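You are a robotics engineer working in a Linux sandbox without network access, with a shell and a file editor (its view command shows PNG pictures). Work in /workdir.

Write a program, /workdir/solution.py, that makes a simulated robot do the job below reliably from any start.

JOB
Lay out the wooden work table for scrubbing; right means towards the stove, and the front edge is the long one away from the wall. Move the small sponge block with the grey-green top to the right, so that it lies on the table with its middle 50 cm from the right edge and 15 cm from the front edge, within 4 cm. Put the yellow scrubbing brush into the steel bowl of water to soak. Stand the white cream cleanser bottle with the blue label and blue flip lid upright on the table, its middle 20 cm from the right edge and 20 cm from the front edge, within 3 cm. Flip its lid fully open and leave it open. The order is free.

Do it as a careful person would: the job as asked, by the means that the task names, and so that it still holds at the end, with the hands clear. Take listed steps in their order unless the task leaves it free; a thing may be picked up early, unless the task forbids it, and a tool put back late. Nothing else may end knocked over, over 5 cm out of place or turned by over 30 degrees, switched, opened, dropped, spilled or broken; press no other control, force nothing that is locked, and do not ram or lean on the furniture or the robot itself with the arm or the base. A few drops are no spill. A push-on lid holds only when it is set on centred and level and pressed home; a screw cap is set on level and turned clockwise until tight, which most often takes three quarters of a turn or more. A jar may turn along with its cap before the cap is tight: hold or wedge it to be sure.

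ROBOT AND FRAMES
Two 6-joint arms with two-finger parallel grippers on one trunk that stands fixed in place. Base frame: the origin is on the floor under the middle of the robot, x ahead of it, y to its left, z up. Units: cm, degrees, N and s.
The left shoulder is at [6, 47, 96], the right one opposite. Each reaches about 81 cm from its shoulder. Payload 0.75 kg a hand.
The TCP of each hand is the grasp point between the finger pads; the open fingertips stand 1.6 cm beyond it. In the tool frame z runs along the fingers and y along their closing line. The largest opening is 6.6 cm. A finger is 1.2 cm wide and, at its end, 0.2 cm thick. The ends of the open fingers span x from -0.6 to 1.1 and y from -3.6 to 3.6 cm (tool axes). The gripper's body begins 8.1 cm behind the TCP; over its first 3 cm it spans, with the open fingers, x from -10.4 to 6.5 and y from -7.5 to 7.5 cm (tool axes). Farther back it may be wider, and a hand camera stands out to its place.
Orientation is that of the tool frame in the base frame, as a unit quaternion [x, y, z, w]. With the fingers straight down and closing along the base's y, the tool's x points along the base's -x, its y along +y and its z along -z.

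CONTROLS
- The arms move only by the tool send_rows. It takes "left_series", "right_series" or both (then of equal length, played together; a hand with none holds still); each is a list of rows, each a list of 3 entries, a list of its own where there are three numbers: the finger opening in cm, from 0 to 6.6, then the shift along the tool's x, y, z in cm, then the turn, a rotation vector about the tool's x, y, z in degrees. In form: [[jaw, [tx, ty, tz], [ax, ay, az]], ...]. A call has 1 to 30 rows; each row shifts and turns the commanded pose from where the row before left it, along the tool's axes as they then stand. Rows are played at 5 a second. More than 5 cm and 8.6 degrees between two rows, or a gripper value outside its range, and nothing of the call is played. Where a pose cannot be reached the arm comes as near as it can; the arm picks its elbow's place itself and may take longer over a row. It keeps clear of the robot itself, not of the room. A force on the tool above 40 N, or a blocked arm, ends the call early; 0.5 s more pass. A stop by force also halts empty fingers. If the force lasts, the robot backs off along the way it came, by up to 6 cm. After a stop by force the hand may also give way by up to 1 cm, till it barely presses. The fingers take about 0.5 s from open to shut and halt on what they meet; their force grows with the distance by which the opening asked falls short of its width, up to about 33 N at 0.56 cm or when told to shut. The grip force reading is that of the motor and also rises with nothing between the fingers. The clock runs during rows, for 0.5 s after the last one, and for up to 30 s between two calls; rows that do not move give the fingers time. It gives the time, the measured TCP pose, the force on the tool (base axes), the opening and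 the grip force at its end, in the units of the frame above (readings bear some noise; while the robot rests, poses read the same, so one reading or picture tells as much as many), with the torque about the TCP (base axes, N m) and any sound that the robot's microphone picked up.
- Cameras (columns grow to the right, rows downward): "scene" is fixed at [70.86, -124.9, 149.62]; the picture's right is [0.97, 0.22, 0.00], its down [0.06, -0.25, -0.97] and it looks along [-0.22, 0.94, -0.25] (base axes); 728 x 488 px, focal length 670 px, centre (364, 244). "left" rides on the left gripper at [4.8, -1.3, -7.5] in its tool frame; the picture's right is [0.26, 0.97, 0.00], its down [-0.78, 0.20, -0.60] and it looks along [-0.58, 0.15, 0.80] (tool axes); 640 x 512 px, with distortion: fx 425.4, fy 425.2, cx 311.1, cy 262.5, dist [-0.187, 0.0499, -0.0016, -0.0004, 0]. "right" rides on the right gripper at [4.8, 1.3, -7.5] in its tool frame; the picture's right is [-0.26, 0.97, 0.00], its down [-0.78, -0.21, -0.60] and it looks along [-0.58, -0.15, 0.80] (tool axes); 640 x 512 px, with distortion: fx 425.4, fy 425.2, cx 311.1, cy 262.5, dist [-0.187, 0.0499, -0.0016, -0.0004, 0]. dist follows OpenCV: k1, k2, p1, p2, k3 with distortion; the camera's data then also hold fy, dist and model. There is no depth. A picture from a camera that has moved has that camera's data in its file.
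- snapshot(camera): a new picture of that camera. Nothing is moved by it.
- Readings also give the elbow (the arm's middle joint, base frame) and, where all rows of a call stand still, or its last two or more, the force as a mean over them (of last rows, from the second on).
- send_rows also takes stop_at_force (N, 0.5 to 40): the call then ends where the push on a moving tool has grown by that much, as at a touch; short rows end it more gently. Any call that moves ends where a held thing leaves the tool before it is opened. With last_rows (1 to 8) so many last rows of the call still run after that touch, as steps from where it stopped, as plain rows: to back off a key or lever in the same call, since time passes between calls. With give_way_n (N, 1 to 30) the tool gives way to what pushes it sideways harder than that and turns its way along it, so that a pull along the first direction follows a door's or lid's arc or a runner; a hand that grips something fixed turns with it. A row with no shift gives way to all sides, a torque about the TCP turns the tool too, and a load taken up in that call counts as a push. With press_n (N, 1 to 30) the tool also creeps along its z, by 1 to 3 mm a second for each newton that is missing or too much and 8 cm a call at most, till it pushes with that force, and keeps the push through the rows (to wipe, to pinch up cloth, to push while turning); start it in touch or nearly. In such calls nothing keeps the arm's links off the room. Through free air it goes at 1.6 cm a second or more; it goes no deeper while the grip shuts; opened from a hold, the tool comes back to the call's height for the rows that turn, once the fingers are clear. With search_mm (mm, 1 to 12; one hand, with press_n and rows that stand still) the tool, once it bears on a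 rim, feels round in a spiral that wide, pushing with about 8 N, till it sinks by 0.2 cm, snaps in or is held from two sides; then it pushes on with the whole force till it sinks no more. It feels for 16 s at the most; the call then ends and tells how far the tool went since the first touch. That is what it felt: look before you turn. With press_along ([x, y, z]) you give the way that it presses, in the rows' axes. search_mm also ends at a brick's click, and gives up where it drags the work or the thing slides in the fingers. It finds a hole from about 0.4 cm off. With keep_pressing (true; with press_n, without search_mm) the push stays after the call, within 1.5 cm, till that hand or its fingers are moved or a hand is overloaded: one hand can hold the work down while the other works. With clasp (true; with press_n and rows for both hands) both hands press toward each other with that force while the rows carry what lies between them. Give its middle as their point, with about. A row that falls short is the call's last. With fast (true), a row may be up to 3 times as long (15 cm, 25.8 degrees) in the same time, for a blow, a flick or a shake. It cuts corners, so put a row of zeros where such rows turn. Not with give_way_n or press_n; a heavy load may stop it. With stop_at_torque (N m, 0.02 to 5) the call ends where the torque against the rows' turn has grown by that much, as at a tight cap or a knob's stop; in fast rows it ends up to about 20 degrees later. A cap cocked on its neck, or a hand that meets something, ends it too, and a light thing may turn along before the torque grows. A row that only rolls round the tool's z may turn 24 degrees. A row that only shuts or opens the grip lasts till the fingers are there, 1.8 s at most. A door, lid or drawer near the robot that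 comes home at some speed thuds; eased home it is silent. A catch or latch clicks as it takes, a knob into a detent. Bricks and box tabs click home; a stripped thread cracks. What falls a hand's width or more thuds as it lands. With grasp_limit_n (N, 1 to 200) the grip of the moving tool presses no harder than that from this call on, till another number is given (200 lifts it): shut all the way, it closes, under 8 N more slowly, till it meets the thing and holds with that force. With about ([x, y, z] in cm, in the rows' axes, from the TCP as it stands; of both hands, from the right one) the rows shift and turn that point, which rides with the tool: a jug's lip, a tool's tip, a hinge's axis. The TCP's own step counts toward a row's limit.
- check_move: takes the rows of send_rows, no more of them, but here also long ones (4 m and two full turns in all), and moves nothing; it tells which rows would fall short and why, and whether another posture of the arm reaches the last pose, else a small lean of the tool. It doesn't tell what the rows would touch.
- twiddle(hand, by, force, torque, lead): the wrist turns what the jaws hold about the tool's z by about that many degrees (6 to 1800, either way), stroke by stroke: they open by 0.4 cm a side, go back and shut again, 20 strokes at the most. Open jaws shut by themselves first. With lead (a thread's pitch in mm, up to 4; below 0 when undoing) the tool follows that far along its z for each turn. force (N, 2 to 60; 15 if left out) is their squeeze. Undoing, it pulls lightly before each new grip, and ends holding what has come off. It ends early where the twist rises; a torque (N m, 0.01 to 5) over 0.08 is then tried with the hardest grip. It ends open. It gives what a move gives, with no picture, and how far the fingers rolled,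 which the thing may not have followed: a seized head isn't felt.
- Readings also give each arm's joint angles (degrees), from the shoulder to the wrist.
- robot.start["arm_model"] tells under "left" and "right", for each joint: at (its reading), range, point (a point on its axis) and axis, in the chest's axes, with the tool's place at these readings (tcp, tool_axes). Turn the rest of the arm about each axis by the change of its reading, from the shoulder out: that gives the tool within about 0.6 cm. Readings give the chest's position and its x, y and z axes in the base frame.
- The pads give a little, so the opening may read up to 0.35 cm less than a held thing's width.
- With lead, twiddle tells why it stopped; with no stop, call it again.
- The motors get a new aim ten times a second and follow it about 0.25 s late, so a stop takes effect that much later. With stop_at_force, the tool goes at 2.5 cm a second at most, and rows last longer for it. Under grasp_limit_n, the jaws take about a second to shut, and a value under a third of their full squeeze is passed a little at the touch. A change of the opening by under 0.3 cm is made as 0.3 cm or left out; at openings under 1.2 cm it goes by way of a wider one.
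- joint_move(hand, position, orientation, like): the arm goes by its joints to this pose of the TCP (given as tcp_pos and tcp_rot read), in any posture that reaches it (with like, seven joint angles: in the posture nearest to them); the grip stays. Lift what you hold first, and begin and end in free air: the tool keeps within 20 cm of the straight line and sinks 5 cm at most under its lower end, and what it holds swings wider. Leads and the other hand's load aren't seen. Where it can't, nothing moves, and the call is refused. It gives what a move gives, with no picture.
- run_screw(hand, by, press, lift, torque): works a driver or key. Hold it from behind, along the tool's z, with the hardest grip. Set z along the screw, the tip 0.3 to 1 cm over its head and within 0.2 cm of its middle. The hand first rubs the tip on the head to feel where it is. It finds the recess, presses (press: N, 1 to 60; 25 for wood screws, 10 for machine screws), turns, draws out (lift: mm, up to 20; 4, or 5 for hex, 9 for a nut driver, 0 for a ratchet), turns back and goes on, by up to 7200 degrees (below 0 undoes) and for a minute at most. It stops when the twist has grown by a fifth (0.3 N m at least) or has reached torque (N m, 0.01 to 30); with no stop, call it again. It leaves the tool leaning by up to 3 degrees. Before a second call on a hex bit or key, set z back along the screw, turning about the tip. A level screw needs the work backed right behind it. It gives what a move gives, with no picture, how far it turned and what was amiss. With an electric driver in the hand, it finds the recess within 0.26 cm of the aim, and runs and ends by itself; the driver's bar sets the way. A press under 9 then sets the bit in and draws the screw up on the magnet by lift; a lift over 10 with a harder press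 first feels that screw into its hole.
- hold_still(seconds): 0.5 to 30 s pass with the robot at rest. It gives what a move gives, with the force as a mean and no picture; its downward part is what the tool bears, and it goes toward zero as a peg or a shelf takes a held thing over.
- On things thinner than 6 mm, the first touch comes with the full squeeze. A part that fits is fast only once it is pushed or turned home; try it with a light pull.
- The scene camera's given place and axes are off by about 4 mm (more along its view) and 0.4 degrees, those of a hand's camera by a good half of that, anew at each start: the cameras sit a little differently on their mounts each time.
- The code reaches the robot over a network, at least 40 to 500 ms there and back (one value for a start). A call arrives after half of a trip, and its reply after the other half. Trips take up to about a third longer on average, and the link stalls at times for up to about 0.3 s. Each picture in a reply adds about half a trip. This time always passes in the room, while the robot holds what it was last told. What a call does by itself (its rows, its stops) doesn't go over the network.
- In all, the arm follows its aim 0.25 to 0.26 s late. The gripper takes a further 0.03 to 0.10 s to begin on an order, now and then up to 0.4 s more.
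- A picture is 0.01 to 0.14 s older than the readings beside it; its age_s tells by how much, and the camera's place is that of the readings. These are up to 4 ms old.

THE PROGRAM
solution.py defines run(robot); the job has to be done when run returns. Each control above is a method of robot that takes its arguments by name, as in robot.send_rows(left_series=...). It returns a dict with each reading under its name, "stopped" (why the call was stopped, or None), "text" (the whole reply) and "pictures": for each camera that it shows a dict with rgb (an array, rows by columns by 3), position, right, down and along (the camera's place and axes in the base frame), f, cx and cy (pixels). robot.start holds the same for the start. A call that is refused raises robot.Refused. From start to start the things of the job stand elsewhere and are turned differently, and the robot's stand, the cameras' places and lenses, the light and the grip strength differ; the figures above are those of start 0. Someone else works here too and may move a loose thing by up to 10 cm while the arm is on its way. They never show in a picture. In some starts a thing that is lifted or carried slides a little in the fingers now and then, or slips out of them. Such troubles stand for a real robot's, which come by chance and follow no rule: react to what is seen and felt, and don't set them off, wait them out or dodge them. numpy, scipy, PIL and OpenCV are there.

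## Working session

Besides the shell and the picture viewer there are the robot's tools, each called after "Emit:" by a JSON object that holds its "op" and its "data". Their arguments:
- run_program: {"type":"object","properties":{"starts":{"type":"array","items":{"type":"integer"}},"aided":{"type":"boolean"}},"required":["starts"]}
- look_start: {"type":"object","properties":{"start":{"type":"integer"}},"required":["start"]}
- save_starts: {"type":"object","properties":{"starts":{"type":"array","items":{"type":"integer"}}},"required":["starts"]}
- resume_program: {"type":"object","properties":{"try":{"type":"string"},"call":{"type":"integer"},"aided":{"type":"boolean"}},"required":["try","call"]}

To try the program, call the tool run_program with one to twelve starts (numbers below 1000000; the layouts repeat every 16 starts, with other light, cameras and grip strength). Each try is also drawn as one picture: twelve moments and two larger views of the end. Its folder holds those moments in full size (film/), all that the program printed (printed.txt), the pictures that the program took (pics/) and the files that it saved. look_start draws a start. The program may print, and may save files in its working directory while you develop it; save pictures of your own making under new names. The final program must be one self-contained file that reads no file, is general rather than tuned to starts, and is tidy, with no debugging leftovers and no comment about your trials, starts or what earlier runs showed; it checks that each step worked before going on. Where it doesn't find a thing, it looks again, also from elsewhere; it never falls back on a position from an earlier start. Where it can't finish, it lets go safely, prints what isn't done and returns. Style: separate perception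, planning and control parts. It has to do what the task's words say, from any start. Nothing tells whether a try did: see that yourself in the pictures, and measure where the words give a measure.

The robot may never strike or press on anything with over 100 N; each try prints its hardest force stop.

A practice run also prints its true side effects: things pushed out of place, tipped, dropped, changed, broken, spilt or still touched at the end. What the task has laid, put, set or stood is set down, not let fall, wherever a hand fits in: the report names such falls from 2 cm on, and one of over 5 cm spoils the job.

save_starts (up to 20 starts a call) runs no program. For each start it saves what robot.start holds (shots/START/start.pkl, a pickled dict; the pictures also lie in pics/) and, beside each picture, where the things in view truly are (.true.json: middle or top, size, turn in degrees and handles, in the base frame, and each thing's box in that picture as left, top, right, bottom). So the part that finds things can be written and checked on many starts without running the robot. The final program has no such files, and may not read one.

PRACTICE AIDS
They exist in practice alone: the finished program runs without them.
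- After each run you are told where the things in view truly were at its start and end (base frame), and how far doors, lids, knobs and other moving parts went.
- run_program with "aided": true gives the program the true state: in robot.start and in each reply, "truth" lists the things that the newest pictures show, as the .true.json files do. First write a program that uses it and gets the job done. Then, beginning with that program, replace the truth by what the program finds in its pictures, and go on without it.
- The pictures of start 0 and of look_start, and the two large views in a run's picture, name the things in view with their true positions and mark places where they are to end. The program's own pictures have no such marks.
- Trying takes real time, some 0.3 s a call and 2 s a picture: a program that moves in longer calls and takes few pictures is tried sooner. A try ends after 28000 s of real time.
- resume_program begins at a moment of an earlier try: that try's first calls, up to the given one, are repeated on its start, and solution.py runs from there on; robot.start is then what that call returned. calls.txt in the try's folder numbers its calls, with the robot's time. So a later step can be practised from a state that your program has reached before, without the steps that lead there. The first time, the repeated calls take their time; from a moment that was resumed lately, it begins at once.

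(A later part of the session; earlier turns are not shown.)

```bash
cd /workdir/dev; cat src/c_*.py src/d_*.py
```

```text
# ======================================================================================
# Planning
# ======================================================================================

SHOULDERS = {"left": np.array([6.0, 47.0, 96.0]), "right": np.array([6.0, -47.0, 96.0])}
UPPER_ARM, FOREARM, HAND, ELBOW_OFFSET = 30.594, 30.0, 20.0, 11.31
# Inside the joints' true ranges, and away from the stretched elbow and the stretched wrist.
JOINT_RANGES = np.array([(-110, 110), (-90, 67), (24, 165), (-168, 168), (10, 122), (-172, 172)], float)


def joints_for(side, pose):
    """The joint angles for a tool pose, with the elbow up and the wrist bent forward."""
    wrist = pose[:3, 3] - HAND * pose[:3, 2] - SHOULDERS[side]
    heading, span = heading_of(wrist), np.linalg.norm(wrist)
    at_shoulder, at_elbow = np.degrees(np.arccos(np.clip(
        [(UPPER_ARM ** 2 + span ** 2 - FOREARM ** 2) / (2 * UPPER_ARM * span),
         (UPPER_ARM ** 2 + FOREARM ** 2 - span ** 2) / (2 * UPPER_ARM * FOREARM)], -1, 1)))
    shoulder = np.degrees(np.arccos(wrist[2] / span)) - at_shoulder - ELBOW_OFFSET
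    elbow = 180 - at_elbow + ELBOW_OFFSET
    rest = facing(heading, shoulder + elbow - 90).T @ pose[:3, :3]
    return np.array([heading, shoulder, elbow, heading_of(rest[:, 2]), tilt_of(rest), heading_of(rest[2] * [-1, 1, 1])])


def pose_for(side, joints):
    forearm = facing(joints[0], joints[1] + joints[2] - 90)
    upper_arm = facing(joints[0], joints[1] + ELBOW_OFFSET - 90)
    tool = forearm @ turn(z=joints[3]) @ turn(y=joints[4]) @ turn(z=joints[5])
    return frame(SHOULDERS[side] + UPPER_ARM * upper_arm[:, 2] + FOREARM * forearm[:, 2] + HAND * tool[:, 2], tool)


def comfort(side, pose):
    """1 where every joint has room to spare at a pose, falling to 0 and below at the limit of reach."""
    joints = joints_for(side, pose)
    spare = np.minimum(joints - JOINT_RANGES[:, 0], JOINT_RANGES[:, 1] - joints)
    off_axis = apart(pose @ frame([0, 0, -HAND]), frame(SHOULDERS[side]))
    return min(1.0, (spare / [20, 10, 45, 20, 15, 12]).min(), off_axis / 8 - 1)


def arc(side, start, end):
    """Poses along the way on which all joints turn evenly."""
    first, last = joints_for(side, start), joints_for(side, end)
    count = int(np.abs((last - first) / [1.5, 1.5, 2, 4, 3, 4]).max()) + 2
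    return [pose_for(side, joints) for joints in np.linspace(first, last, count)]


AMPLE = 4.5  # more clearance than this is no gain
BODY_POINTS = skin(GRIPPER_PARTS, 2.0)
HAND_POINTS = np.r_[BODY_POINTS, skin(finger_parts(FULL_OPENING), 1.5)]


class Room:
    """The table and the known things on it."""

    def __init__(self, clouds):
        self.tree = cKDTree(np.concatenate([np.zeros((1, 3)), *clouds]))

    def clearance(self, poses, points):
        cloud = np.concatenate([apply(pose, points) for pose in poses])
        return min(self.tree.query(cloud, distance_upper_bound=AMPLE)[0].min(),
                   cloud[:, 2].min() - TABLE_HEIGHT + 2.0, AMPLE)

    def ease(self, side, poses):
        """0 to 1: how easily the hand takes up these poses."""
        spare = min(comfort(side, pose) for pose in poses)
        return 0.0 if spare <= 0 else np.sqrt(spare) * np.clip((self.clearance(poses, HAND_POINTS) - 0.8) / 1.7, 0, 1)


def route(side, start, goal, room, points, laden=False):
    """A way between two poses: direct if that is clear, else drawn in, drawn back or raised; or None.

    A load is kept low and near the straight line, so that it has no long way to fall.
    """
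    def aside(pose, inward, back, rise):
        return shifted(pose, [-back, 0, rise] - inward * turn(z=joints_for(side, pose)[0])[:, 0])

    def leg(a, b):
        return line(a, b) if laden and min(comfort(side, pose) for pose in line(a, b)) > 0 else arc(side, a, b)

    def ways():
        for back, rise, inward in itertools.product((0, 7, 14), (0, 6, 14, 24), (0, 5, 10) if laden else (0, 8, 16)):
            stops = [start, aside(start, inward, back, rise), aside(goal, inward, back, rise), goal]
            if not (back or rise or inward) or min(comfort(side, pose) for pose in stops[1:3]) > 0.15:
                yield [pose for a, b in zip(stops, stops[1:]) for pose in leg(a, b)]
        if not laden and abs(goal - start)[2, 3] > 12:  # shoulder and elbow alone make the climb; all else turns on top
            low, high = (joints_for(side, pose) for pose in sorted((start, goal), key=lambda pose: pose[2, 3]))
            raised = pose_for(side, np.r_[low[0], high[1:3], low[3:]])
            yield arc(side, start, raised) + arc(side, raised, goal)

    def margin(path, enough):
        """By how much a path keeps a clearance. Near an end that lies in a tight spot, less is asked."""
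        return min(room.clearance([pose], points) + 0.4
                   - min(enough, *(gap + 0.2 * separation(end, pose)[0] for end, gap in ends)) for pose in path[::2])

    ends = [(pose, room.clearance([pose], points)) for pose in (start, goal)]
    best, best_margin = None, -np.inf
    for path in ways():
        path_margin = margin(path, 3.5 if laden else AMPLE)
        if path_margin > best_margin + 0.3:
            best, best_margin = path, path_margin
        if best_margin >= 0:
            break
    return best if margin(best, 1.5) > -0.3 else None


# From a grip to where the hand's camera has the thing well in view.
LOOKOUT = frame([7.5, 0, -12])
BOTTLE_LOOKOUTS = ((1.0, frame([10, 0, -13])), (0.65, frame([10.5, 0, -8])))  # each with its worth


def best_of(options):
    """The worthiest of some options, each (worth, grip, goal). One without worth is no option."""
    return max((option for option in options if option[0] > 0), key=lambda option: option[0], default=(0.0, None, None))


def grips_on(kind, pitches, leans=(0,)):
    """Grips that close across a thing's length, as tool poses in its own frame, each with its worth."""
    grips, tree = [], cKDTree(kind.solid)
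    for hold, heading, pitch, lean, roll in itertools.product(kind.holds, (0, 180), pitches, leans, (0, 180)):
        grip = hold @ frame(rotation=turn(x=lean) @ facing(heading, pitch, roll))
        body = apply(grip, BODY_POINTS)
        gap = tree.query(body)[0].min()
        if (roll == 0 or pitch < 90) and body[:, 2].min() > 3.5 and gap > 1.5:
            flaws = abs(lean) / 80, (90 - pitch) / 250, apart(hold, kind.holds[0]) / 40, roll / 600, max(4 - gap, 0) / 6
            grips.append((1 - sum(flaws), grip))
    return grips


def placings(side, grips, goals, rise, room):
    """Each grip with the best of some goals for it to come down on from a height: (worth, grip, goal)."""
    def ease(tool):
        return room.ease(side, [tool, shifted(tool, rise * UP)])

    options = [best_of((grip_worth * goal_worth * ease(goal @ grip), grip, goal) for goal_worth, goal in goals)
               for grip_worth, grip in grips]
    return [option for option in options if option[0] > 0]


def best_pick(side, pose, options, room):
    """The best of some placings for taking a thing up from a pose, with no long roll between: (worth, grip, goal)."""
    return best_of((worth * room.ease(side, [pose @ grip, pose @ grip @ LOOKOUT]), grip, goal)
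                   for worth, grip, goal in options
                   if abs(joints_for(side, pose @ grip)[5] - joints_for(side, goal @ grip)[5]) < 180)


def sidling(side, tool, room):
    """The way into a grip with little play. One finger comes down wide of the thing and nudges it, which
    leaves all the play to the other finger as the hand rights itself."""
    def way(sign):
        tip = frame([0, sign * FULL_OPENING / 2, 1.6])
        return [tool @ frame([0, sign * aside, -above]) @ tip @ frame(rotation=turn(x=sign * lean)) @ np.linalg.inv(tip)
                for aside, above, lean in ((1.0, 3.0, 25), (1.0, 0.2, 25), (-1.2, 0.2, 25), (-2.0, 0.0, 0))]

    return max(way(1), way(-1), key=lambda poses: room.ease(side, poses))


def sponge_goals(place, heading, room):
    """Poses for the sponge at a place, or just beside it where that is crowded, each with its worth."""
    goals = []
    for angle, (x, y) in itertools.product(range(-180, 180, 15), [(0, 0), *oval(0, 1.3, 1.3, count=6)[:, :2]]):
        goal = on_table(place[0] + x, place[1] + y, heading + angle)
        spare = min(room.clearance([shifted(goal, 2.8 * UP)], SPONGE.solid) / 3.5, 1)
        goals.append((spare * (1 - abs(angle) / 900 - np.hypot(x, y) / 8), goal))
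    return goals


def handover_spots(corner, kind, options, room):
    """Free places between the arms for the brush, each worth as much as the left hand's best pick from there."""
    spots = []
    for depth, y in itertools.product((9, 13, 17), (-10, -3, 4)):
        x = corner[0, 3] + depth
        for off in (0, -18, 18, 180, 162, 198):
            spot = on_table(x, y, heading_of([x, y] - SHOULDERS["left"][:2]) + off)
            if room.clearance([shifted(spot, 3 * UP)], kind.solid) > 3.5:
                spots.append((best_pick("left", spot, options, room)[0], spot))
    return spots


def peeking(side, view, tool, above, bowl, room, points):
    """A pose near another from which a hand sees much of the bowl's rim, past all that hides its view now."""
    def worth(pose):
        in_sight = view.sample("table", apply(tool @ np.linalg.inv(pose) @ bowl, RIM[None]))[1].mean()
        feasible = comfort(side, pose) > 0.15 and room.clearance([pose], points) > 2
        return feasible * (1 + min(in_sight, 0.6) - np.dot(separation(above, pose), (0.003, 0.001)))

    outward = turn(z=joints_for(side, above)[0])[:, 0]
    return max((frame(above[:3, 3] - back * outward + rise * UP, turn(z=swing) @ above[:3, :3])
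                for back, rise, swing in itertools.product((0, 6, 12, 18), (2, 7, 12), range(-60, 61, 15))), key=worth)


def overhead(side, place, room):
    """A pose from which a hand's camera looks steeply down on a place, or None."""
    options = []
    for heading, (worth, pitch, roll) in itertools.product(
            range(-180, 180, 15), ((1.0, 55, 165), (1.0, 55, -165), (0.8, 40, 165), (0.8, 40, -165), (0.6, 90, 0))):
        pose = frame(place + 3 * UP, facing(heading, pitch, roll)) @ frame([13, 0, -22])
        options.append((worth * room.ease(side, [pose]), pose, None))
    return best_of(options)[1]


def over_bowl(bowl):
    """A pose from which the left hand's camera has the whole bowl in view."""
    heading = heading_of(bowl[:3, 3] - SHOULDERS["left"])
    return on_table(*bowl[:2, 3], heading) @ frame([-17, 0, 36], facing(0, 35, -165))


def bottle_grip(side, pose, room):
    """The easiest grip from the side across the bottle's flat faces: (worth, grip, lookout)."""
    grips = [frame([0, 0, 12.5], facing(heading + off, 10, 180))
             for heading, off in itertools.product((90, -90), (0, -5, 5, -10, 10))]
    return best_of((worth * room.ease(side, [pose @ grip, pose @ grip @ lookout]), grip, lookout)
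                   for grip in grips for worth, lookout in BOTTLE_LOOKOUTS)


# Under the full bottle's weight the shoulder's friction is too great for drawing the arm in.
# So the elbow alone lifts the bottle, and the arm's base and its wrist carry it.

def lifted(side, tool, height):
    joints = joints_for(side, tool)
    bent = pose_for(side, joints - [0, 0, np.degrees(height / FOREARM), 0, 0, 0])
    return shifted(tool, apply(bent, [0, 0, -HAND]) - apply(tool, [0, 0, -HAND]))


def sweep(side, tool, place):
    """The level path that takes the tool as near to a place as base and wrist can, and how near that is."""
    shoulder, wrist = SHOULDERS[side], apply(tool, [0, 0, -HAND])

    def arm_to(point):
        return (point - shoulder)[:2]

    def reach(angle):
        return arm_to(apply(swivel(wrist, angle), tool[:3, 3]))

    def miss(angle):
        return abs(np.linalg.norm(reach(angle)) - np.linalg.norm(arm_to(place)))

    angles = [0.0] + [angle for step in (1, -1) for angle in itertools.takewhile(
        lambda angle: comfort(side, swivel(wrist, angle) @ tool) > 0, step * np.arange(1, 70))]
    at_wrist = min(angles, key=miss)
    at_base = heading_of(arm_to(place)) - heading_of(reach(at_wrist))
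    return [swivel(shoulder, share * at_base) @ swivel(wrist, share * at_wrist) @ tool
            for share in np.linspace(0, 1, 30)], miss(at_wrist)


def pivot_before_sweep(side, tool, place):
    """How far to turn the tool on the spot so that a sweep gets it to a place."""
    angles = [0] + [angle for step in (4, -4) for angle in itertools.takewhile(
        lambda angle: comfort(side, swivel(tool[:3, 3], angle) @ tool) > 0.3, step * np.arange(1, 12))]
    return min(angles, key=lambda angle: sweep(side, swivel(tool[:3, 3], angle) @ tool, place)[1] + abs(angle) / 15)


# The way of one finger's upper edge through the flip, as (towards the hinge, above the table): it leans on the
# collar, rises under the tab till it is clear of the spout, and wipes the lid over against its stop.
FLIP_RISE = ((-2.8, 19.85), (-1.0, 19.85), (-0.9, 22.9))
FLIP_WIPE = ((-0.9, 22.9), (0.6, 23.7), (2.2, 23.9), (4.6, 23.5), (4.9, 22.6))


def flip_pose(bottle, heading, across, height, back=0.0):
    """The open hand's pose for that edge. The hand is rolled, so that the edge leads and the rest trails."""
    leftward = turn(z=heading)[:, 1]
    finger = -np.sign(leftward @ bottle[:3, 0])
    edge = apply(bottle, [0, 0, 20]) - finger * across * leftward + (height - 20) * UP
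    return frame(edge, facing(heading, 12, 15 * finger)) @ frame([0.6, -finger * FULL_OPENING / 2, -back])


# ======================================================================================
# Control
# ======================================================================================


class Trouble(Exception):
    """A step went wrong; it may be worth another try."""


class Arm:
    """Moves one hand. The joints have friction, so the command is led ahead of where the tool is to go."""

    def __init__(self, robot, side):
        self.robot, self.side = robot, side
        self.opening = FULL_OPENING
        self.load = 0.0  # the weight that the hand bears, in N
        self.held_width = None  # None while the hand is empty
        self.grip_height = None  # where it took hold
        self.skew = np.eye(3)  # how the hand was last seen to be turned from its reading
        self._note(robot.start)
        self.command = self.pose
        self.astray = True  # the commanded pose is known only roughly

    @property
    def tool(self):
        """The true pose of the tool, as well as it is known; `pose` is the reading."""
        return frame(self.pose[:3, 3], self.skew @ self.pose[:3, :3])

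    def reading_for(self, tool):
        return frame(tool[:3, 3], self.skew.T @ tool[:3, :3])

    def _note(self, reply):
        self.pose = frame(reply[f"{self.side}_tcp_pos"], Rotation.from_quat(reply[f"{self.side}_tcp_rot"]).as_matrix())
        self.width, self.joints = reply[f"{self.side}_gripper_width"], reply[f"{self.side}_joint angles"]

    def _send(self, rows, **options):
        for first in range(0, len(rows), 30):
            reply = self.robot.send_rows(**{f"{self.side}_series": rows[first:first + 30]}, **options)
            self._note(reply)
            self.astray |= "out of reach" in reply["text"]
            if reply["stopped"]:
                return False
        return True

    def _realign(self):
        """Make the robot's commanded pose and the one kept here the same again."""
        with suppress(self.robot.Refused):
            self._note(self.robot.joint_move(
                hand=self.side, position=self.command[:3, 3].tolist(), like=list(self.joints),
                orientation=Rotation.from_matrix(self.command[:3, :3]).as_quat().tolist()))
        self.astray = False

    def _play(self, commands, pace):
        """Send commanded poses as even rows of at most `pace` cm, and check that arm and load went along."""
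        if self.astray:
            self._realign()
        poses = [self.command] + commands
        sizes = [max(*np.divide(separation(a, b), (pace, min(3 * pace, 7.5))), 1e-6) for a, b in zip(poses, commands)]
        along = np.cumsum([0] + sizes)
        rows = []
        for at in np.linspace(0, along[-1], int(along[-1]) + 2)[1:]:
            index = min(np.searchsorted(along, at), len(sizes))
            pose = between(poses[index - 1], poses[index], (at - along[index - 1]) / sizes[index - 1])
            step = np.linalg.inv(self.command) @ pose
            rows.append([self.opening, step[:3, 3].tolist(), rotation_vector(step[:3, :3]).tolist()])
            self.command = pose
        held_up = not self._send(rows) or np.greater(separation(self.pose, self.command), (7, 15)).any()
        if held_up or self.astray:
            self.command, self.astray = self.pose, True
        if self.held_width is not None and self.width < 0.4 * self.held_width:
            self.held_width = None
            raise Trouble("it slipped out of the fingers")
        if held_up:
            raise Trouble("the arm is held up")

    def _leads(self, pose):
        """How far each joint trails its command when it turns forward and when it turns back."""
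        shoulder = frame(SHOULDERS[self.side])
        burden = 0.044 * apart(pose @ frame([0, 0, -HAND]), shoulder) + 0.003 * self.load * apart(pose, shoulder)
        return (np.array([0.2, 0.25 - 0.15 * self.load, 0.4 - 0.05 * self.load, 0.3, 0.2, 0.25]),
                -np.array([0.2, burden, 0.55 + 0.08 * self.load, 0.3, 0.4, 0.25]))

    def _lead_along(self, path):
        joints = joints_for(self.side, self.pose)
        lead = np.clip(wrapped(joints_for(self.side, self.command) - joints), -5, 5)
        commands = []
        for pose in path:
            goal = joints_for(self.side, pose)
            change, (forward, backward) = wrapped(goal - joints), self._leads(pose)
            lead = np.where(change > 0, np.maximum(lead, np.minimum(lead + 8 * change, forward)),
                            np.minimum(lead, np.maximum(lead + 8 * change, backward)))
            commands.append(pose_for(self.side, goal + lead))
            joints = goal
        return commands

    def follow(self, path, pace=3.0):
        """Take the reading along a path."""
        self._play(self._lead_along(path), pace)

    def settle(self, target, tolerance):
        """Nudge the tool till its reading is on a pose."""
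        for _ in range(4):
            if separation(self.pose, target)[0] > tolerance:
                self.follow([target], 1.5)

    def move(self, tool, pace=2.0, tolerance=0.5):
        """Go in a straight line to a true pose."""
        target = self.reading_for(tool)
        self.follow(line(self.pose, target), pace)
        self.settle(target, tolerance)

    def push_up(self, height):
        """Add to an upward push, bit by bit, till the reading is at a height. Tells whether it got there."""
        for _ in range(4):
            if height - self.pose[2, 3] > 0.3:
                self.follow([shifted(self.pose, min(height - self.pose[2, 3], 0.8) * UP)], 0.5)
        return height - self.pose[2, 3] < 0.6

    def lower(self, floor, raised=lambda pose, rise: shifted(pose, rise * UP)):
        """Step down till something bears the load, which shows in steps that fall short, or to a least height."""
        shortfall = 0.0
        while self.pose[2, 3] > floor + 0.2 and shortfall < 0.7:
            aim = raised(self.pose, -0.5)
            self.follow([aim], 0.7)
            shortfall = max(shortfall + self.pose[2, 3] - aim[2, 3], 0.0)
        self.rest()

    def back_off(self, distance):
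        """Draw the hand back along its fingers, as far as the joints allow."""
        while distance > 0 and comfort(self.side, self.pose @ frame([0, 0, -distance])) < -0.2:
            distance -= 0.5
        self.move(self.tool @ frame([0, 0, -distance]), tolerance=1.5)

    def rest(self, load=0.0):
        """Ease the command to where no joint strains against its friction under a load, so that none creeps."""
        self.load = load
        midway = np.mean(self._leads(self.pose), axis=0)
        self._play([pose_for(self.side, joints_for(self.side, self.pose) + midway)], 1.5)

    def open(self):
        self.opening, self.held_width, self.load = FULL_OPENING, None, 0.0
        self._send([[self.opening, [0, 0, 0], [0, 0, 0]]] * 3)

    def close(self, force, widths):
        """Grip with a force, and check that what is between the fingers has a fitting width."""
        self.opening = 0.0
        self._send([[0.0, [0, 0, 0], [0, 0, 0]]] * 4, grasp_limit_n=force)
        if not widths[0] < self.width < widths[1]:
            raise Trouble("the fingers missed it")
        self.held_width, self.grip_height = self.width, self.pose[2, 3]

    def picture(self):
        return self.robot.snapshot(camera=self.side)["pictures"][self.side]
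```

```bash
cd /workdir/dev; cat src/e_*.py
```

```text
# ======================================================================================
# The job
# ======================================================================================

# Goals in the frame of the table's front right corner: from the front edge, from the right edge.
SPONGE_GOAL, BOTTLE_GOAL = frame([15, 50, 0]), frame([20, 20, 0])
OVERVIEW = frame([6.2, 3.8, 43.7], facing(36, 41, 169))  # in that frame: shows the corner and the bottle's goal
GRAIN_HEADING = 87.9  # of the table top's grain, in that frame
FLIP_SPOT = np.array([44.0, -3.0, TABLE_HEIGHT])  # where both hands reach the bottle with ease
BOTTLE_WEIGHT = 6.0
SOAKING_HEIGHT, OVER_RIM = 3.3, 10.0  # where the brush rests in the bowl, and how far above that it clears the rim
BRUSH_PITCHES, SPONGE_PITCHES = (90, 75, 60, 50, 42), (90, 75, 62)  # how steeply the fingers may point down
SURE, LIKELY, POSSIBLE = 0.7, 0.5, 0.25  # scores of sightings
ATTEMPTS = 5

HOME = {"left": frame([30, 47, 116], facing(0, 90)), "right": frame([30, -47, 116], facing(0, 90))}
VIEWPOINTS = {"left": [frame([44, 30, 130], facing(-25, 35, -165)), frame([36, 46, 126], facing(0, 50, -165)),
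                       frame([30, 18, 130], facing(-55, 38, -165))],
              "right": [frame([38, -22, 130], facing(38, 35, 165)), frame([28, -20, 128], facing(60, 42, 165)),
                        frame([34, -45, 127], facing(47, 33, -160))]}


class Thing:
    def __init__(self, side, *kinds):
        self.side = side  # the hand that looks for it first
        self.kinds, self.kind = kinds, kinds[0]  # the ways in which it may be found, and the one in which it was
        self.pose = None  # where it was last seen or put; None while it is in a hand
        self.sure = False  # whether it can be taken to be there still
        self.done = False  # whether a look has shown it as the job wants it

    @property
    def place(self):
        return self.pose[:3, 3]

    def seek_in(self, view):
        """Take on the best sighting in a view if it is a sure one. Gives the place where it may be, or None."""
        found = [(detect(view, kind), kind) for kind in self.kinds]
        sighting, kind = max(found, key=lambda pair: pair[0].score)
        self.sure = sighting.score > SURE
        if self.sure:
            self.kind, self.pose = kind, sighting.pose
        return sighting.pose[:3, 3] if sighting.score > POSSIBLE else None


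class Job:
    def __init__(self, robot):
        self.left, self.right = Arm(robot, "left"), Arm(robot, "right")
        self.arms = {"left": self.left, "right": self.right}
        self.brush = Thing("right", brush_kind(0), brush_kind(106), brush_kind(-106))
        self.bottle = Thing("right", bottle_kind(0))
        self.bowl, self.sponge = Thing("left", BOWL), Thing("left", SPONGE)
        self.things = (self.brush, self.bottle, self.bowl, self.sponge)
        self.troubles = (Trouble, robot.Refused)
        self.grain = View(robot.start["pictures"]["scene"]).grain()
        self.heading = heading_of(self.grain) - GRAIN_HEADING
        self.tints = {}
        self.corner = None
        self.doubted_bowl = None  # where the bowl was thought to be when a look past the brush didn't bear that out
        self.lid_open = False
        self.bottle_miss = None  # from its goal to where it stands, if that has just been measured

    # ---- looking ---------------------------------------------------------------------

    def look(self, arm, close=False):
        """A view from a hand. Close to a thing, the hand's skew is taken over from the view before."""
        view = View(arm.picture(), self.tints.get(arm.side), arm.pose, arm.width)
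        if close:
            view.set_skew(arm.skew)
            view.doubt = 1.0
        else:
            view.align_with_grain(self.grain, turn(z=joints_for(arm.side, arm.pose)[0])[:, 1])
            arm.skew, self.tints[arm.side] = view.skew, view.tint
        return view

    def search(self, needed, others=()):
        """Look from one viewpoint after another for things that aren't known."""
        for own_hand, index, arm in itertools.product((True, False), range(3), self.arms.values()):
            wanted = [thing for thing in dict.fromkeys((needed, *others))
                      if not thing.sure and not thing.done and (thing.side == arm.side) == own_hand]
            if wanted and arm.held_width is None:
                self.travel(arm, VIEWPOINTS[arm.side][index])
                view = self.look(arm)
                for thing, place in [(thing, thing.seek_in(view)) for thing in wanted]:
                    if place is not None and (len(thing.kinds) > 1 or not thing.sure):
                        self.look_closer(arm, thing, place)
        if not needed.sure:
            raise Trouble(f"the {needed.kind.name} is not in sight")

    def look_closer(self, arm, thing, place):
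        """From afar a thing may be half hidden, and it can't be told which way up it lies."""
        pose = overhead(arm.side, place, self.room())
        if pose is not None:
            self.travel(arm, pose)
            thing.seek_in(self.look(arm))

    def confirm(self, arm, thing, view):
        """Measure a thing anew, near where it is thought to be."""
        sighting = find_near(view, thing.kind, thing.pose)
        if sighting.score < LIKELY or apart(sighting.pose, thing.pose) > 5:
            raise Trouble(f"the {thing.kind.name} is not where it was")
        thing.pose, arm.skew = sighting.pose, sighting.skew

    def refine(self, arm, thing):
        """From close by only part of a thing shows: a fair match bears out its pose, and a good one corrects it."""
        sighting = fit(self.look(arm, close=True), thing.kind, thing.pose, CLOSE, 1.5)
        if sighting.score < POSSIBLE or apart(sighting.pose, thing.pose) > 2.5:
            raise Trouble(f"the {thing.kind.name} has moved")
        if sighting.score > SURE:
            thing.pose, arm.skew = sighting.pose, sighting.skew

    def table_corner(self):
        """The table's front right corner: found from afar, then measured from close by."""
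        arm = self.right
        for x, y in ((38, -26), (44, -36), (36, -16)):
            if self.corner is None:
                self.travel(arm, frame([x, y, 119], facing(-95, 90)))
                rough = find_corner(self.look(arm), self.heading)
                if rough is not None:
                    self.travel(arm, rough @ frame([6, 6, 15], facing(-95, 90)))
                    fine = find_corner(self.look(arm, close=True), self.heading)
                    self.corner = fine if fine is not None and apart(fine, rough) < 4 else None
        if self.corner is None:
            raise Trouble("the table's corner is not in sight")
        return self.corner

    # ---- moving ----------------------------------------------------------------------

    def room(self, without=None):
        return Room([apply(thing.pose, thing.kind.solid) for thing in self.things
                     if thing.pose is not None and thing is not without])

    def travel(self, arm, goal, cargo=np.zeros((0, 3))):
        """Swing a hand, with the points of what it carries, to a pose."""
        path = route(arm.side, arm.pose, goal, self.room(), np.r_[HAND_POINTS, cargo], laden=len(cargo) > 0)
        if path is None:
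            raise Trouble("there is no clear way")
        arm.follow(path, 2.0 if len(cargo) else 4.0)
        arm.settle(goal, 1.2)

    def park(self, arm):
        if separation(arm.pose, HOME[arm.side])[0] > 3:
            self.travel(arm, HOME[arm.side])

    def close_in(self, arm, thing, grip, lookout, gap):
        """Bring the open fingers to a gap short of their grip, measuring the thing anew at each stage."""
        self.park(self.right if arm is self.left else self.left)
        thing.pose = on_table(*thing.place[:2], heading_of(thing.pose[:, 0]))
        self.travel(arm, thing.pose @ grip @ lookout)
        self.confirm(arm, thing, self.look(arm))
        arm.move(thing.pose @ grip @ frame([0, 0, -gap]), 2.0, 0.5)
        self.refine(arm, thing)
        arm.move(thing.pose @ grip @ frame([0, 0, -gap]), 1.0, 0.4)

    def lift(self, arm, thing, force, widths):
        thing.pose, thing.sure = None, False
        arm.close(force, widths)
        arm.move(shifted(arm.tool, 2.8 * UP), 1.0, 0.6)

    def carry(self, arm, thing, grip, tool):
        self.travel(arm, arm.reading_for(tool), apply(np.linalg.inv(grip), thing.kind.solid))

    def set_down(self, arm, thing, grip, goal, rise=2.8):
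        """Come down on a goal from above, till the thing rests, and let go."""
        self.carry(arm, thing, grip, shifted(goal @ grip, rise * UP))
        arm.move(shifted(goal @ grip, 2.0 * UP), 1.2, 0.7)
        arm.lower((goal @ grip)[2, 3] - 0.8)
        arm.open()
        thing.pose, thing.sure = goal, True
        arm.back_off(7)

    def let_go(self, arm):
        """Put down what a hand holds, and draw the hand back."""
        with suppress(*self.troubles):
            if arm.held_width is not None:
                arm.lower(arm.grip_height - 0.8)
        with suppress(*self.troubles):
            if arm.opening < FULL_OPENING:
                arm.open()
            if arm.pose[2, 3] < TABLE_HEIGHT + 24:
                arm.back_off(9)

    def recover(self):
        """Get both hands clear. Nothing is taken to be where it was."""
        for thing in self.things:
            thing.sure = False
        for arm in self.arms.values():
            self.let_go(arm)
        for arm in self.arms.values():
            if arm.astray:  # the other hand may have been in its way
                self.let_go(arm)

    # ---- the brush -------------------------------------------------------------------

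    def brush_soaks(self):
        self.search(self.bowl, (self.sponge,))
        self.travel(self.left, over_bowl(self.bowl.pose))
        view = self.look(self.left)
        self.confirm(self.left, self.bowl, view)
        return brush_in(view, self.bowl.pose)

    def soak_brush(self):
        arm, brush, bowl = self.left, self.brush, self.bowl
        self.search(brush, self.things)
        if apart(brush.pose, bowl.pose) < 9:
            raise Trouble("the brush is at the bowl, but doesn't show inside it")
        room = self.room(brush)
        grips = grips_on(brush.kind, BRUSH_PITCHES)  # a leaning grip would cant it, and it would roll over in the bowl
        goals = [(worth, frame(bowl.place + (SOAKING_HEIGHT + short) * UP, turn(z=heading)))
                 for worth, short in ((1.0, 0.0), (0.3, 2.0)) for heading in range(0, 360, 12)]
        options = placings("left", grips, goals, OVER_RIM, room)
        spots = handover_spots(self.table_corner(), brush.kind, options, room)
        if best_pick("left", brush.pose, options, room)[0] < 0.55 * best_of(spots)[0]:
            self.hand_brush_over(spots, room)
        _, grip, goal = best_pick("left", brush.pose, options, room)
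        if grip is None:
            raise Trouble("the left hand can't take the brush to the bowl")
        origin = self.take_brush(arm, grip)
        seen_anew = self.doubted_bowl is not None and apart(self.doubted_bowl, bowl.pose) < 2
        if not seen_anew and not self.bowl_stayed(grip, shifted(goal @ grip, OVER_RIM * UP)):
            self.doubted_bowl = bowl.pose
            self.set_down(arm, brush, grip, origin)
            raise Trouble("the bowl is not where it was")
        self.set_down(arm, brush, grip, goal, OVER_RIM)
        brush.sure = False

    def take_brush(self, arm, grip):
        self.close_in(arm, self.brush, grip, LOOKOUT, 4.5)
        origin = self.brush.pose
        arm.move(origin @ grip, 1.0, 0.5)
        self.lift(arm, self.brush, 25, (1.5, 4.6))
        return origin

    def hand_brush_over(self, spots, room):
        """The hand that can do it best puts the brush where the left one can take it well."""
        grips = grips_on(self.brush.kind, BRUSH_PITCHES, (0, -12, 12, -24, 24))
        picks = {side: best_pick(side, self.brush.pose, placings(side, grips, spots, 2.8, room), room)
                 for side in self.arms}
        side = max(picks, key=lambda side: picks[side][0])
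        _, grip, spot = picks[side]
        if grip is not None:
            self.take_brush(self.arms[side], grip)
            self.set_down(self.arms[side], self.brush, grip, spot)

    def bowl_stayed(self, grip, above):
        """Carry the brush near to a pose above the bowl, and look past it at the rim."""
        def look_past():
            view = self.look(arm, close=True)
            view.hide([apply(arm.tool, cargo)], "yellow")
            return view

        arm, cargo = self.left, apply(np.linalg.inv(grip), self.brush.kind.solid)
        self.carry(arm, self.brush, grip, peeking(
            "left", look_past(), arm.tool, above, self.bowl.pose, self.room(), np.r_[HAND_POINTS, cargo]))
        view = look_past()
        view.doubt = 2.0
        sighting = find_near(view, BOWL, self.bowl.pose)
        return sighting.score > POSSIBLE and apart(sighting.pose, self.bowl.pose) < 3.2

    # ---- the bottle ------------------------------------------------------------------

    def bottle_stands(self):
        """Its distance from the table's edges is measured within one picture, where the arm's errors cancel."""
        self.bottle_miss = None
        self.search(self.bottle)
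        if not self.lid_open or apart(self.bottle.pose, self.table_corner() @ BOTTLE_GOAL) > 7:
            return False
        self.travel(self.right, self.corner @ OVERVIEW)
        view = self.look(self.right)
        self.confirm(self.right, self.bottle, view)
        view.set_skew(self.right.skew)
        corner = find_corner(view, self.heading)
        if corner is not None and apart(corner, self.corner) < 4:
            self.corner = corner
        self.bottle_miss = self.bottle.place - (self.corner @ BOTTLE_GOAL)[:3, 3]
        return np.linalg.norm(self.bottle_miss[:2]) < 2.1

    def stand_bottle(self):
        arm, bottle = self.right, self.bottle
        self.search(bottle, self.things)
        goal, room = (self.table_corner() @ BOTTLE_GOAL)[:3, 3], self.room(bottle)
        _, grip, lookout = bottle_grip("right", bottle.pose, room)
        if grip is None:
            raise Trouble("the right hand can't get at the bottle")
        self.close_in(arm, bottle, grip, lookout, 6.5)
        arm.move(bottle.pose @ grip, 1.0, 0.4)
        self.grip_bottle()
        if self.bottle_miss is not None:
            goal = arm.pose[:3, 3] - self.bottle_miss
        if not self.lid_open:
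            self.carry_bottle(FLIP_SPOT, 3.0)
            self.flip_lid()
        self.carry_bottle(goal, 0.8)
        arm.open()
        arm.back_off(9)

    def grip_bottle(self):
        self.right.close(33, (4.0, 5.2))
        self.right.rest()

    def regrip_bottle(self, pose):
        """Let the standing bottle right itself, and take it anew."""
        self.right.open()
        self.right.settle(pose, 0.3)
        self.grip_bottle()

    def carry_bottle(self, place, tolerance):
        """Take the held bottle, just clear of the table, to a place, and stand it there."""
        arm, bottle = self.right, self.bottle
        for _ in range(2):
            if apart(arm.pose, frame(place)) < tolerance:
                return
            askew = heading_of(bottle.pose[:, 0]) - heading_of(arm.pose[:, 2])
            cargo = apply(np.linalg.inv(arm.pose) @ on_table(*arm.pose[:2, 3]), oval(1, 4, 4))
            if self.room(bottle).clearance(sweep("right", arm.pose, place)[0], np.r_[HAND_POINTS, cargo]) < 0.5:
                raise Trouble("something is in the bottle's way")
            pivot = pivot_before_sweep("right", arm.pose, place)
            if pivot:
                arm.follow([swivel(arm.pose[:3, 3], angle) @ arm.pose for angle in np.linspace(0, pivot, 12)], 1.0)
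            up = lifted("right", arm.pose, arm.grip_height + 2.8 - arm.pose[2, 3])
            arm.rest(BOTTLE_WEIGHT)
            arm.follow(line(arm.pose, up), 0.7)
            arm.settle(up, 0.6)
            risen = arm.pose[2, 3] - arm.grip_height + 0.4
            level_path, _ = sweep("right", lifted("right", arm.pose, -risen), place)
            path = [lifted("right", pose, risen) for pose in level_path]
            arm.follow(path, 1.2)
            arm.settle(path[-1], 0.5)
            arm.follow([lifted("right", arm.pose, -0.8)], 0.5)
            arm.lower(arm.grip_height - 1.0, partial(lifted, "right"))
            slid = arm.pose[2, 3] - arm.grip_height
            if slid > 0.8 and not self.lid_open:  # fingers so high up would be in the flip's way
                self.regrip_bottle(shifted(arm.pose, -slid * UP))
            arm.grip_height = arm.pose[2, 3]
            bottle.pose = on_table(*arm.pose[:2, 3], heading_of(arm.pose[:, 2]) + askew)

    def flip_lid(self):
        """With the bottle held, one finger of the left hand rises under the tab and wipes the lid over."""
        def at(across, height, back=0.0):
            return flip_pose(self.bottle.pose, heading, across, height, back)

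        def stroke(points):
            poses = [arm.reading_for(at(*point)) for point in points]
            arm.follow([pose for a, b in zip(poses, poses[1:]) for pose in line(a, b)], 0.5)
            return poses[-1][2, 3]

        arm, upright, rise = self.left, self.right.pose, np.array(FLIP_RISE)
        opposite = heading_of(self.right.tool[:3, 2]) - 180
        heading = np.clip(-85, opposite - 18, opposite + 18)
        self.travel(arm, at(*rise[0], 9))
        arm.skew = np.eye(3)
        for _ in range(3):
            if self.lid_is_open():
                break
            arm.move(at(*rise[0], 4.5), 1.5, 0.4)
            if self.lid_is_open():
                arm.back_off(5)
                break
            arm.move(at(*rise[0]), 1.0, 0.3)
            if arm.push_up(stroke(rise)):
                stroke(FLIP_WIPE)
                arm.move(at(4.0, 27.5), 1.0, 1.0)
                rise[1:, 0] += 0.3  # should it have missed the tab, the next stroke leans in harder
            else:
                arm.move(at(*rise[0]), 1.0, 1.0)
                rise[:2, 1] += 0.3  # should it have caught under the collar, the next one begins higher
            arm.back_off(9)
            arm.move(at(*rise[0], 9), 2.0, 1.0)
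            self.regrip_bottle(upright)
        else:
            self.lid_is_open()
        self.park(arm)
        if not self.lid_open:
            raise Trouble("the lid doesn't come open")

    def lid_is_open(self):
        """Measure the held bottle's cap and its lid from the left hand."""
        view = self.look(self.left, close=True)
        view.doubt = 2.5
        sighting, angle = read_cap(view, self.bottle.pose)
        if sighting.score < LIKELY:
            raise Trouble("the cap is not in sight")
        pads = self.right.tool[:3, 1] * np.sign(self.right.tool[:3, 1] @ sighting.pose[:3, 0])
        cap = frame(apply(sighting.pose, [0, 0, 20]), turn(z=heading_of(pads)))
        self.bottle.kind, self.bottle.pose, self.left.skew = bottle_kind(angle), shifted(cap, -20 * UP), sighting.skew
        self.bottle.kinds = (self.bottle.kind,)
        self.lid_open = angle >= 140 and sighting.score > SURE
        return self.lid_open

    # ---- the sponge ------------------------------------------------------------------

    def sponge_lies(self):
        self.search(self.sponge)
        goal = self.table_corner() @ SPONGE_GOAL
        if apart(self.sponge.pose, goal) > 6:
            return False
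        self.travel(self.left, frame(goal[:3, 3] + 2.2 * UP, facing(-45, 75)) @ LOOKOUT)
        self.confirm(self.left, self.sponge, self.look(self.left))
        return apart(self.sponge.pose, goal) < 2.6

    def move_sponge(self):
        arm, sponge = self.left, self.sponge
        self.search(sponge, self.things)
        room, place = self.room(sponge), (self.table_corner() @ SPONGE_GOAL)[:2, 3]
        grips = grips_on(SPONGE, SPONGE_PITCHES)
        goals = sponge_goals(place, heading_of(sponge.pose[:, 0]), room)
        _, grip, goal = best_pick("left", sponge.pose, placings("left", grips, goals, 2.8, room), room)
        if grip is None:
            raise Trouble("the left hand can't take the sponge")
        self.close_in(arm, sponge, grip, LOOKOUT, 4.0)
        for pose in sidling("left", sponge.pose @ grip, room):
            arm.move(pose, 0.8, 0.5)
        self.lift(arm, sponge, 6, (3.0, 6.2))
        self.set_down(arm, sponge, grip, goal)

    # ---- all of it -------------------------------------------------------------------

    def achieve(self, thing, is_done, act):
        """Act, and act again after any trouble, till a look shows that a step is done."""
        thing.done = False
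        for attempts_left in range(ATTEMPTS, -1, -1):
            try:
                thing.done = is_done()
                if thing.done or not attempts_left:
                    return
                act()
            except self.troubles as trouble:
                print(f"{thing.kind.name}: {trouble}")
                self.recover()

    def work(self):
        """Do the steps, then go over them once more. Gives what is left undone."""
        steps = {"the brush is not in the bowl": (self.brush, self.brush_soaks, self.soak_brush),
                 "the bottle does not stand open in its place": (self.bottle, self.bottle_stands, self.stand_bottle),
                 "the sponge is not in its place": (self.sponge, self.sponge_lies, self.move_sponge)}
        for step in 2 * list(steps.values()):
            self.achieve(*step)
        for arm in self.arms.values():
            with suppress(*self.troubles):
                self.park(arm)
        return [words for words, (thing, _, _) in steps.items() if not thing.done]


def run(robot):
    undone = Job(robot).work()
    print("Not done: " + "; ".join(undone) if undone else "The table is laid out.")
```

```bash
cd /workdir/dev; cat hooks.py hack_bottle2.py mk.sh build.sh summ.sh ed.py mont.py
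```

```text
# ---------------- development hooks (not part of the final program) ----------------
import time as _time, traceback as _tb
np.set_printoptions(precision=1, suppress=True, linewidth=200)
_MAXT, _MAXN = 5, 420
_T, _N, _LOG = {}, [0], open('log.txt', 'w', buffering=1)
_NAMES = {'brush': 'scrubbing brush', 'sponge': 'white scrub sponge', 'bowl': 'steel mixing bowl', 'bottle': 'cream cleanser'}
def _p(*a): print(f'[{_N[0]}]', *a, file=_LOG)
def _truth(name):
    t = _T.get(_NAMES[name]); lid = _T.get('cream cleanser flip lid')
    return '' if not t else f"true {t['centre']} {t.get('yaw','')} tilt {t.get('tilt','')}" + (f" lid {lid['now']}" if name == 'bottle' and lid else '')
def _rpy(T): return f"{T[:3,3]} h{heading_of(T[:,0]):.0f} t{tilt_of(T):.0f}"
class _Robot:
    def __init__(s, r):
        s.r, s.start, s.Refused = r, r.start, r.Refused; s._t(r.start)
    def _t(s, rep):
        for t in rep.get('truth', []) or []: _T[t['name']] = t
    def __getattr__(s, name):
        def call(**kw):
            if _N[0] > _MAXN: raise _Cut()
            rep = getattr(s.r, name)(**kw); _N[0] += 1; s._t(rep)
            if rep.get('stopped'): _p('STOP', rep['stopped'][:150]); print('stop', _N[0], rep['stopped'][15:75])
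            for l in rep['text'].split('\n'):
                if 'out of reach' in l: _p('REACH', l[:200])
                if 'sound' in l.lower() or 'heard' in l.lower(): _p('SOUND', l)
            return rep
        return call
def _overlay(view, layers, s, tag):
    im = view.rgb.copy(); old = view.skew; view.set_skew(s.skew)
    for c, parts in layers.items():
        e = view.edges(c).astype(int); im[e[:, 1], e[:, 0]] = (0, 255, 0)
    for parts in layers.values():
        b = border(view.draw([apply(s.pose, p) for p in parts])); im[b[:, 1], b[:, 0]] = (255, 0, 0)
    view.set_skew(old); cv2.putText(im, f'{s.score:.2f}', (5, 45), 0, 0.7, (0, 255, 0), 2)
    _K[0] += 1; cv2.imwrite(f'o{_N[0]:03d}_{tag}_{_K[0]}.png', im[..., ::-1])
_depth, _K = [0], [0]
def _name(layers): return {'yellow': 'brush', 'green': 'sponge', 'grey or yellow': 'bowl', 'blue': 'bottle'}[next(iter(layers))]
def _wrap_see(fn, layers_of):
    def f(view, *a, **k):
        _depth[0] += 1
        try: out = fn(view, *a, **k)
        finally: _depth[0] -= 1
        if _depth[0] == 0:
            s = out[0] if isinstance(out, tuple) else out; layers = layers_of(out, *a); n = _name(layers)
            if s.score == 0: pass
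            else:
                _p(fn.__name__, n, f'{s.score:.2f}', _rpy(s.pose), out[1] if isinstance(out, tuple) else '', 'skew', rotation_vector(s.skew), _truth(n)); _overlay(view, layers, s, n)
        return out
    return f
fit = _wrap_see(fit, lambda o, kind, *a: kind.layers)
_confirm = Job.confirm
def _cf(s, arm, thing, view):
    _depth[0] += 1; before = thing.pose
    try: _confirm(s, arm, thing, view)
    finally:
        _depth[0] -= 1; old = view.skew
        if thing.pose is not before: view.set_skew(arm.skew)
        g = Sighting(thing.pose, match(view, thing.kind, thing.pose), view.skew); view.set_skew(old); n = thing.kind.name
        _p('confirm', n, f'{g.score:.2f}', _rpy(g.pose), 'skew', rotation_vector(g.skew), _truth(n)); _overlay(view, thing.kind.layers, g, n)
Job.confirm = _cf
detect = _wrap_see(detect, lambda o, kind, *a: kind.layers)
read_cap = _wrap_see(read_cap, lambda o, *a: {'blue': [COLLAR] + lid_parts(o[1])})
def _wrap(name, show):
    fn = globals()[name]
    def f(*a, **k):
        t = _time.process_time(); out = fn(*a, **k); _p(name, show(out, *a), f'({_time.process_time()-t:.1f}s)'); return out
    globals()[name] = f
def _g(T): return f"at {T[:3,3]} head {heading_of(T[:,2]):.0f} pitch {np.degrees(np.arcsin(-T[2,2])):.0f} x {T[:3,0]}"
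_wrap('find_corner', lambda o, *a: None if o is None else _rpy(o))
_wrap('peeking', lambda o, side, view, tool, above, *a: f"{o[:3,3]-above[:3,3]} {separation(o,above)[1]:.0f}")
_bp = best_pick
_hs = handover_spots
def handover_spots(*a):
    global best_pick
    w, best_pick = best_pick, _bp
    try: return _hs(*a)
    finally: best_pick = w
_wrap('best_pick', lambda o, side, pose, *a: f"{side} {o[0]:.2f} " + ('' if o[1] is None else f"{_g(pose@o[1])} -> {_g(o[2]@o[1])}"))
_wrap('brush_in', lambda o, *a: o)
_wrap('bottle_grip', lambda o, side, pose, *a: f'{o[0]:.2f} ' + ('' if o[1] is None else f'{_g(pose@o[1])} lookout {o[2][:3,3]}'))
_wrap('pivot_before_sweep', lambda o, *a: o)
find_near = _wrap_see(find_near, lambda o, kind, *a: kind.layers)
_wrap('route', lambda o, side, a, b, room, pts: None if o is None else f"{side} to {b[:3,3]} n{len(o)} gap {room.clearance(o,pts):.1f} zmax {max(p[2,3] for p in o):.0f}")
def _wrap_arm(name):
    fn = getattr(Arm, name)
    def f(s, *a, **k):
        try: return fn(s, *a, **k)
        finally:
            T = a[0] if name == 'move' else a[0][-1] if name == 'follow' else None
            if name == 'follow' and len(a[0]) == 1: return
            _p('   ', s.side, name, s.pose[:3, 3], '' if T is None else f"err {(s.pose-T)[:3,3]}", f"q {joints_for(s.side,s.pose).round()[1:5]} w {s.width}")
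    setattr(Arm, name, f)
for _n in ('move', 'close', 'open', 'rest', 'push_up', '_realign', 'lower'): _wrap_arm(_n)
_init = Trouble.__init__
_TR = [0]
class _Cut(Exception): pass
def _ti(s, *a):
    _p('TROUBLE', *a); _init(s, *a); _TR[0] += 1
    if _TR[0] > _MAXT: raise _Cut()
Trouble.__init__ = _ti
def _wrap_job(name):
    fn = getattr(Job, name)
    def f(s, *a, **k):
        _p('==', name)
        out = fn(s, *a, **k)
        if out is not None: _p('==', name, out, s.bottle_miss if name == 'bottle_stands' else '')
        return out
    setattr(Job, name, f)
for _n in ('brush_soaks', 'soak_brush', 'hand_brush_over', 'bowl_stayed', 'lid_is_open', 'bottle_stands', 'stand_bottle', 'carry_bottle', 'flip_lid', 'sponge_lies', 'move_sponge', 'recover', 'regrip_bottle'): _wrap_job(_n)
_run = run
def run(robot):
    t = _time.process_time()
    try: _run(_Robot(robot))
    except _Cut: print('CUT OFF at call', _N[0])
    _p('cpu', _time.process_time() - t)

# ---- practice only: force the short lookout, the lift-first route and a misplaced bottle ----
import time as _t2
_rng = np.random.default_rng(int(_t2.time() * 1000) % 100000)
_st = {'err': True}
_BL = BOTTLE_LOOKOUTS; BOTTLE_LOOKOUTS = _BL[1:]
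_cb = Job.carry_bottle
def _carry(s, place, tol):
    if s.lid_open and _st['err']:
        _st['err'] = False
        e = 3.3 * turn(z=_rng.uniform(-70, 50))[:, 0]; print('forced error', e.round(1)); place = place + e
    return _cb(s, place, tol)
Job.carry_bottle = _carry
_rt = route
def route(side, start, goal, room, points, laden=False):
    if side == 'right' and not _st['err'] and goal[2, 3] > 133 and start[2, 3] < 110:
        low, high = joints_for(side, start), joints_for(side, goal)
        raised = pose_for(side, np.r_[low[0], high[1:3], low[3:]]); p = arc(side, start, raised) + arc(side, raised, goal)
        print('lift-first clearance', round(room.clearance(p, points), 1))
        if room.clearance(p, points) > 2: return p
    return _rt(side, start, goal, room, points, laden)
Job.sponge_lies = lambda s: True
#!/bin/sh
cd /workdir/dev && ./build.sh && cat sol.py hooks.py > ../solution.py
#!/bin/sh
cd /workdir/dev && cat src/[a-z]_*.py > sol.py
#!/bin/bash
cd /workdir/runs
for d in $1_*; do echo "$d flips: $(grep -c push_up $d/log.txt) carries: $(grep -c '== carry_bottle' $d/log.txt) sponge: $(grep -c '== move_sponge' $d/log.txt) brush: $(grep -c '== soak_brush' $d/log.txt) | $(grep 'bottle_stands \(True\|False \[\)' $d/log.txt | sed 's/.*bottle_stands//' | tr '\n' ' ') | $(grep SOUND $d/log.txt | cut -c1-60 | tr '\n' ' ')"; done
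grep -H -A1 TROUBLE $1_*/log.txt | cut -c1-170
def sub(f, a, b, n=1):
    s=open(f).read(); assert s.count(a)>=1, (f,a[:60]); assert n!=1 or s.count(a)==1, (f, a[:60], s.count(a)); open(f,'w').write(s.replace(a,b))
def cut(f, start, end, new):
    s=open(f).read(); assert s.count(start)==1,(start,s.count(start)); i=s.index(start); j=s.index(end,i) if end else len(s); open(f,'w').write(s[:i]+new+s[j:])
A,B,C,D,E=['/workdir/dev/src/'+x for x in ('a_geometry.py','b_perception.py','c_planning.py','d_control.py','e_job.py')]
import sys,glob
from util import *
# usage: mont.py run cols scale name...
run=sorted(glob.glob(f'/workdir/runs/{sys.argv[1]}*'),key=len)[0]; cols=int(sys.argv[2]); sc=float(sys.argv[3])
ims=[]
for n in sys.argv[4:]:
    for f in sorted(glob.glob(f'{run}/pics/{n}*.png')) or sorted(glob.glob(f'{run}/{n}*.png')):
        im=np.array(Image.open(f).convert('RGB')); cv2.putText(im,f.split('/')[-1][:-4],(5,20),0,0.7,(0,255,0),2); ims.append(im)
montage(ims,cols,'/workdir/pics/a.png',sc)
```

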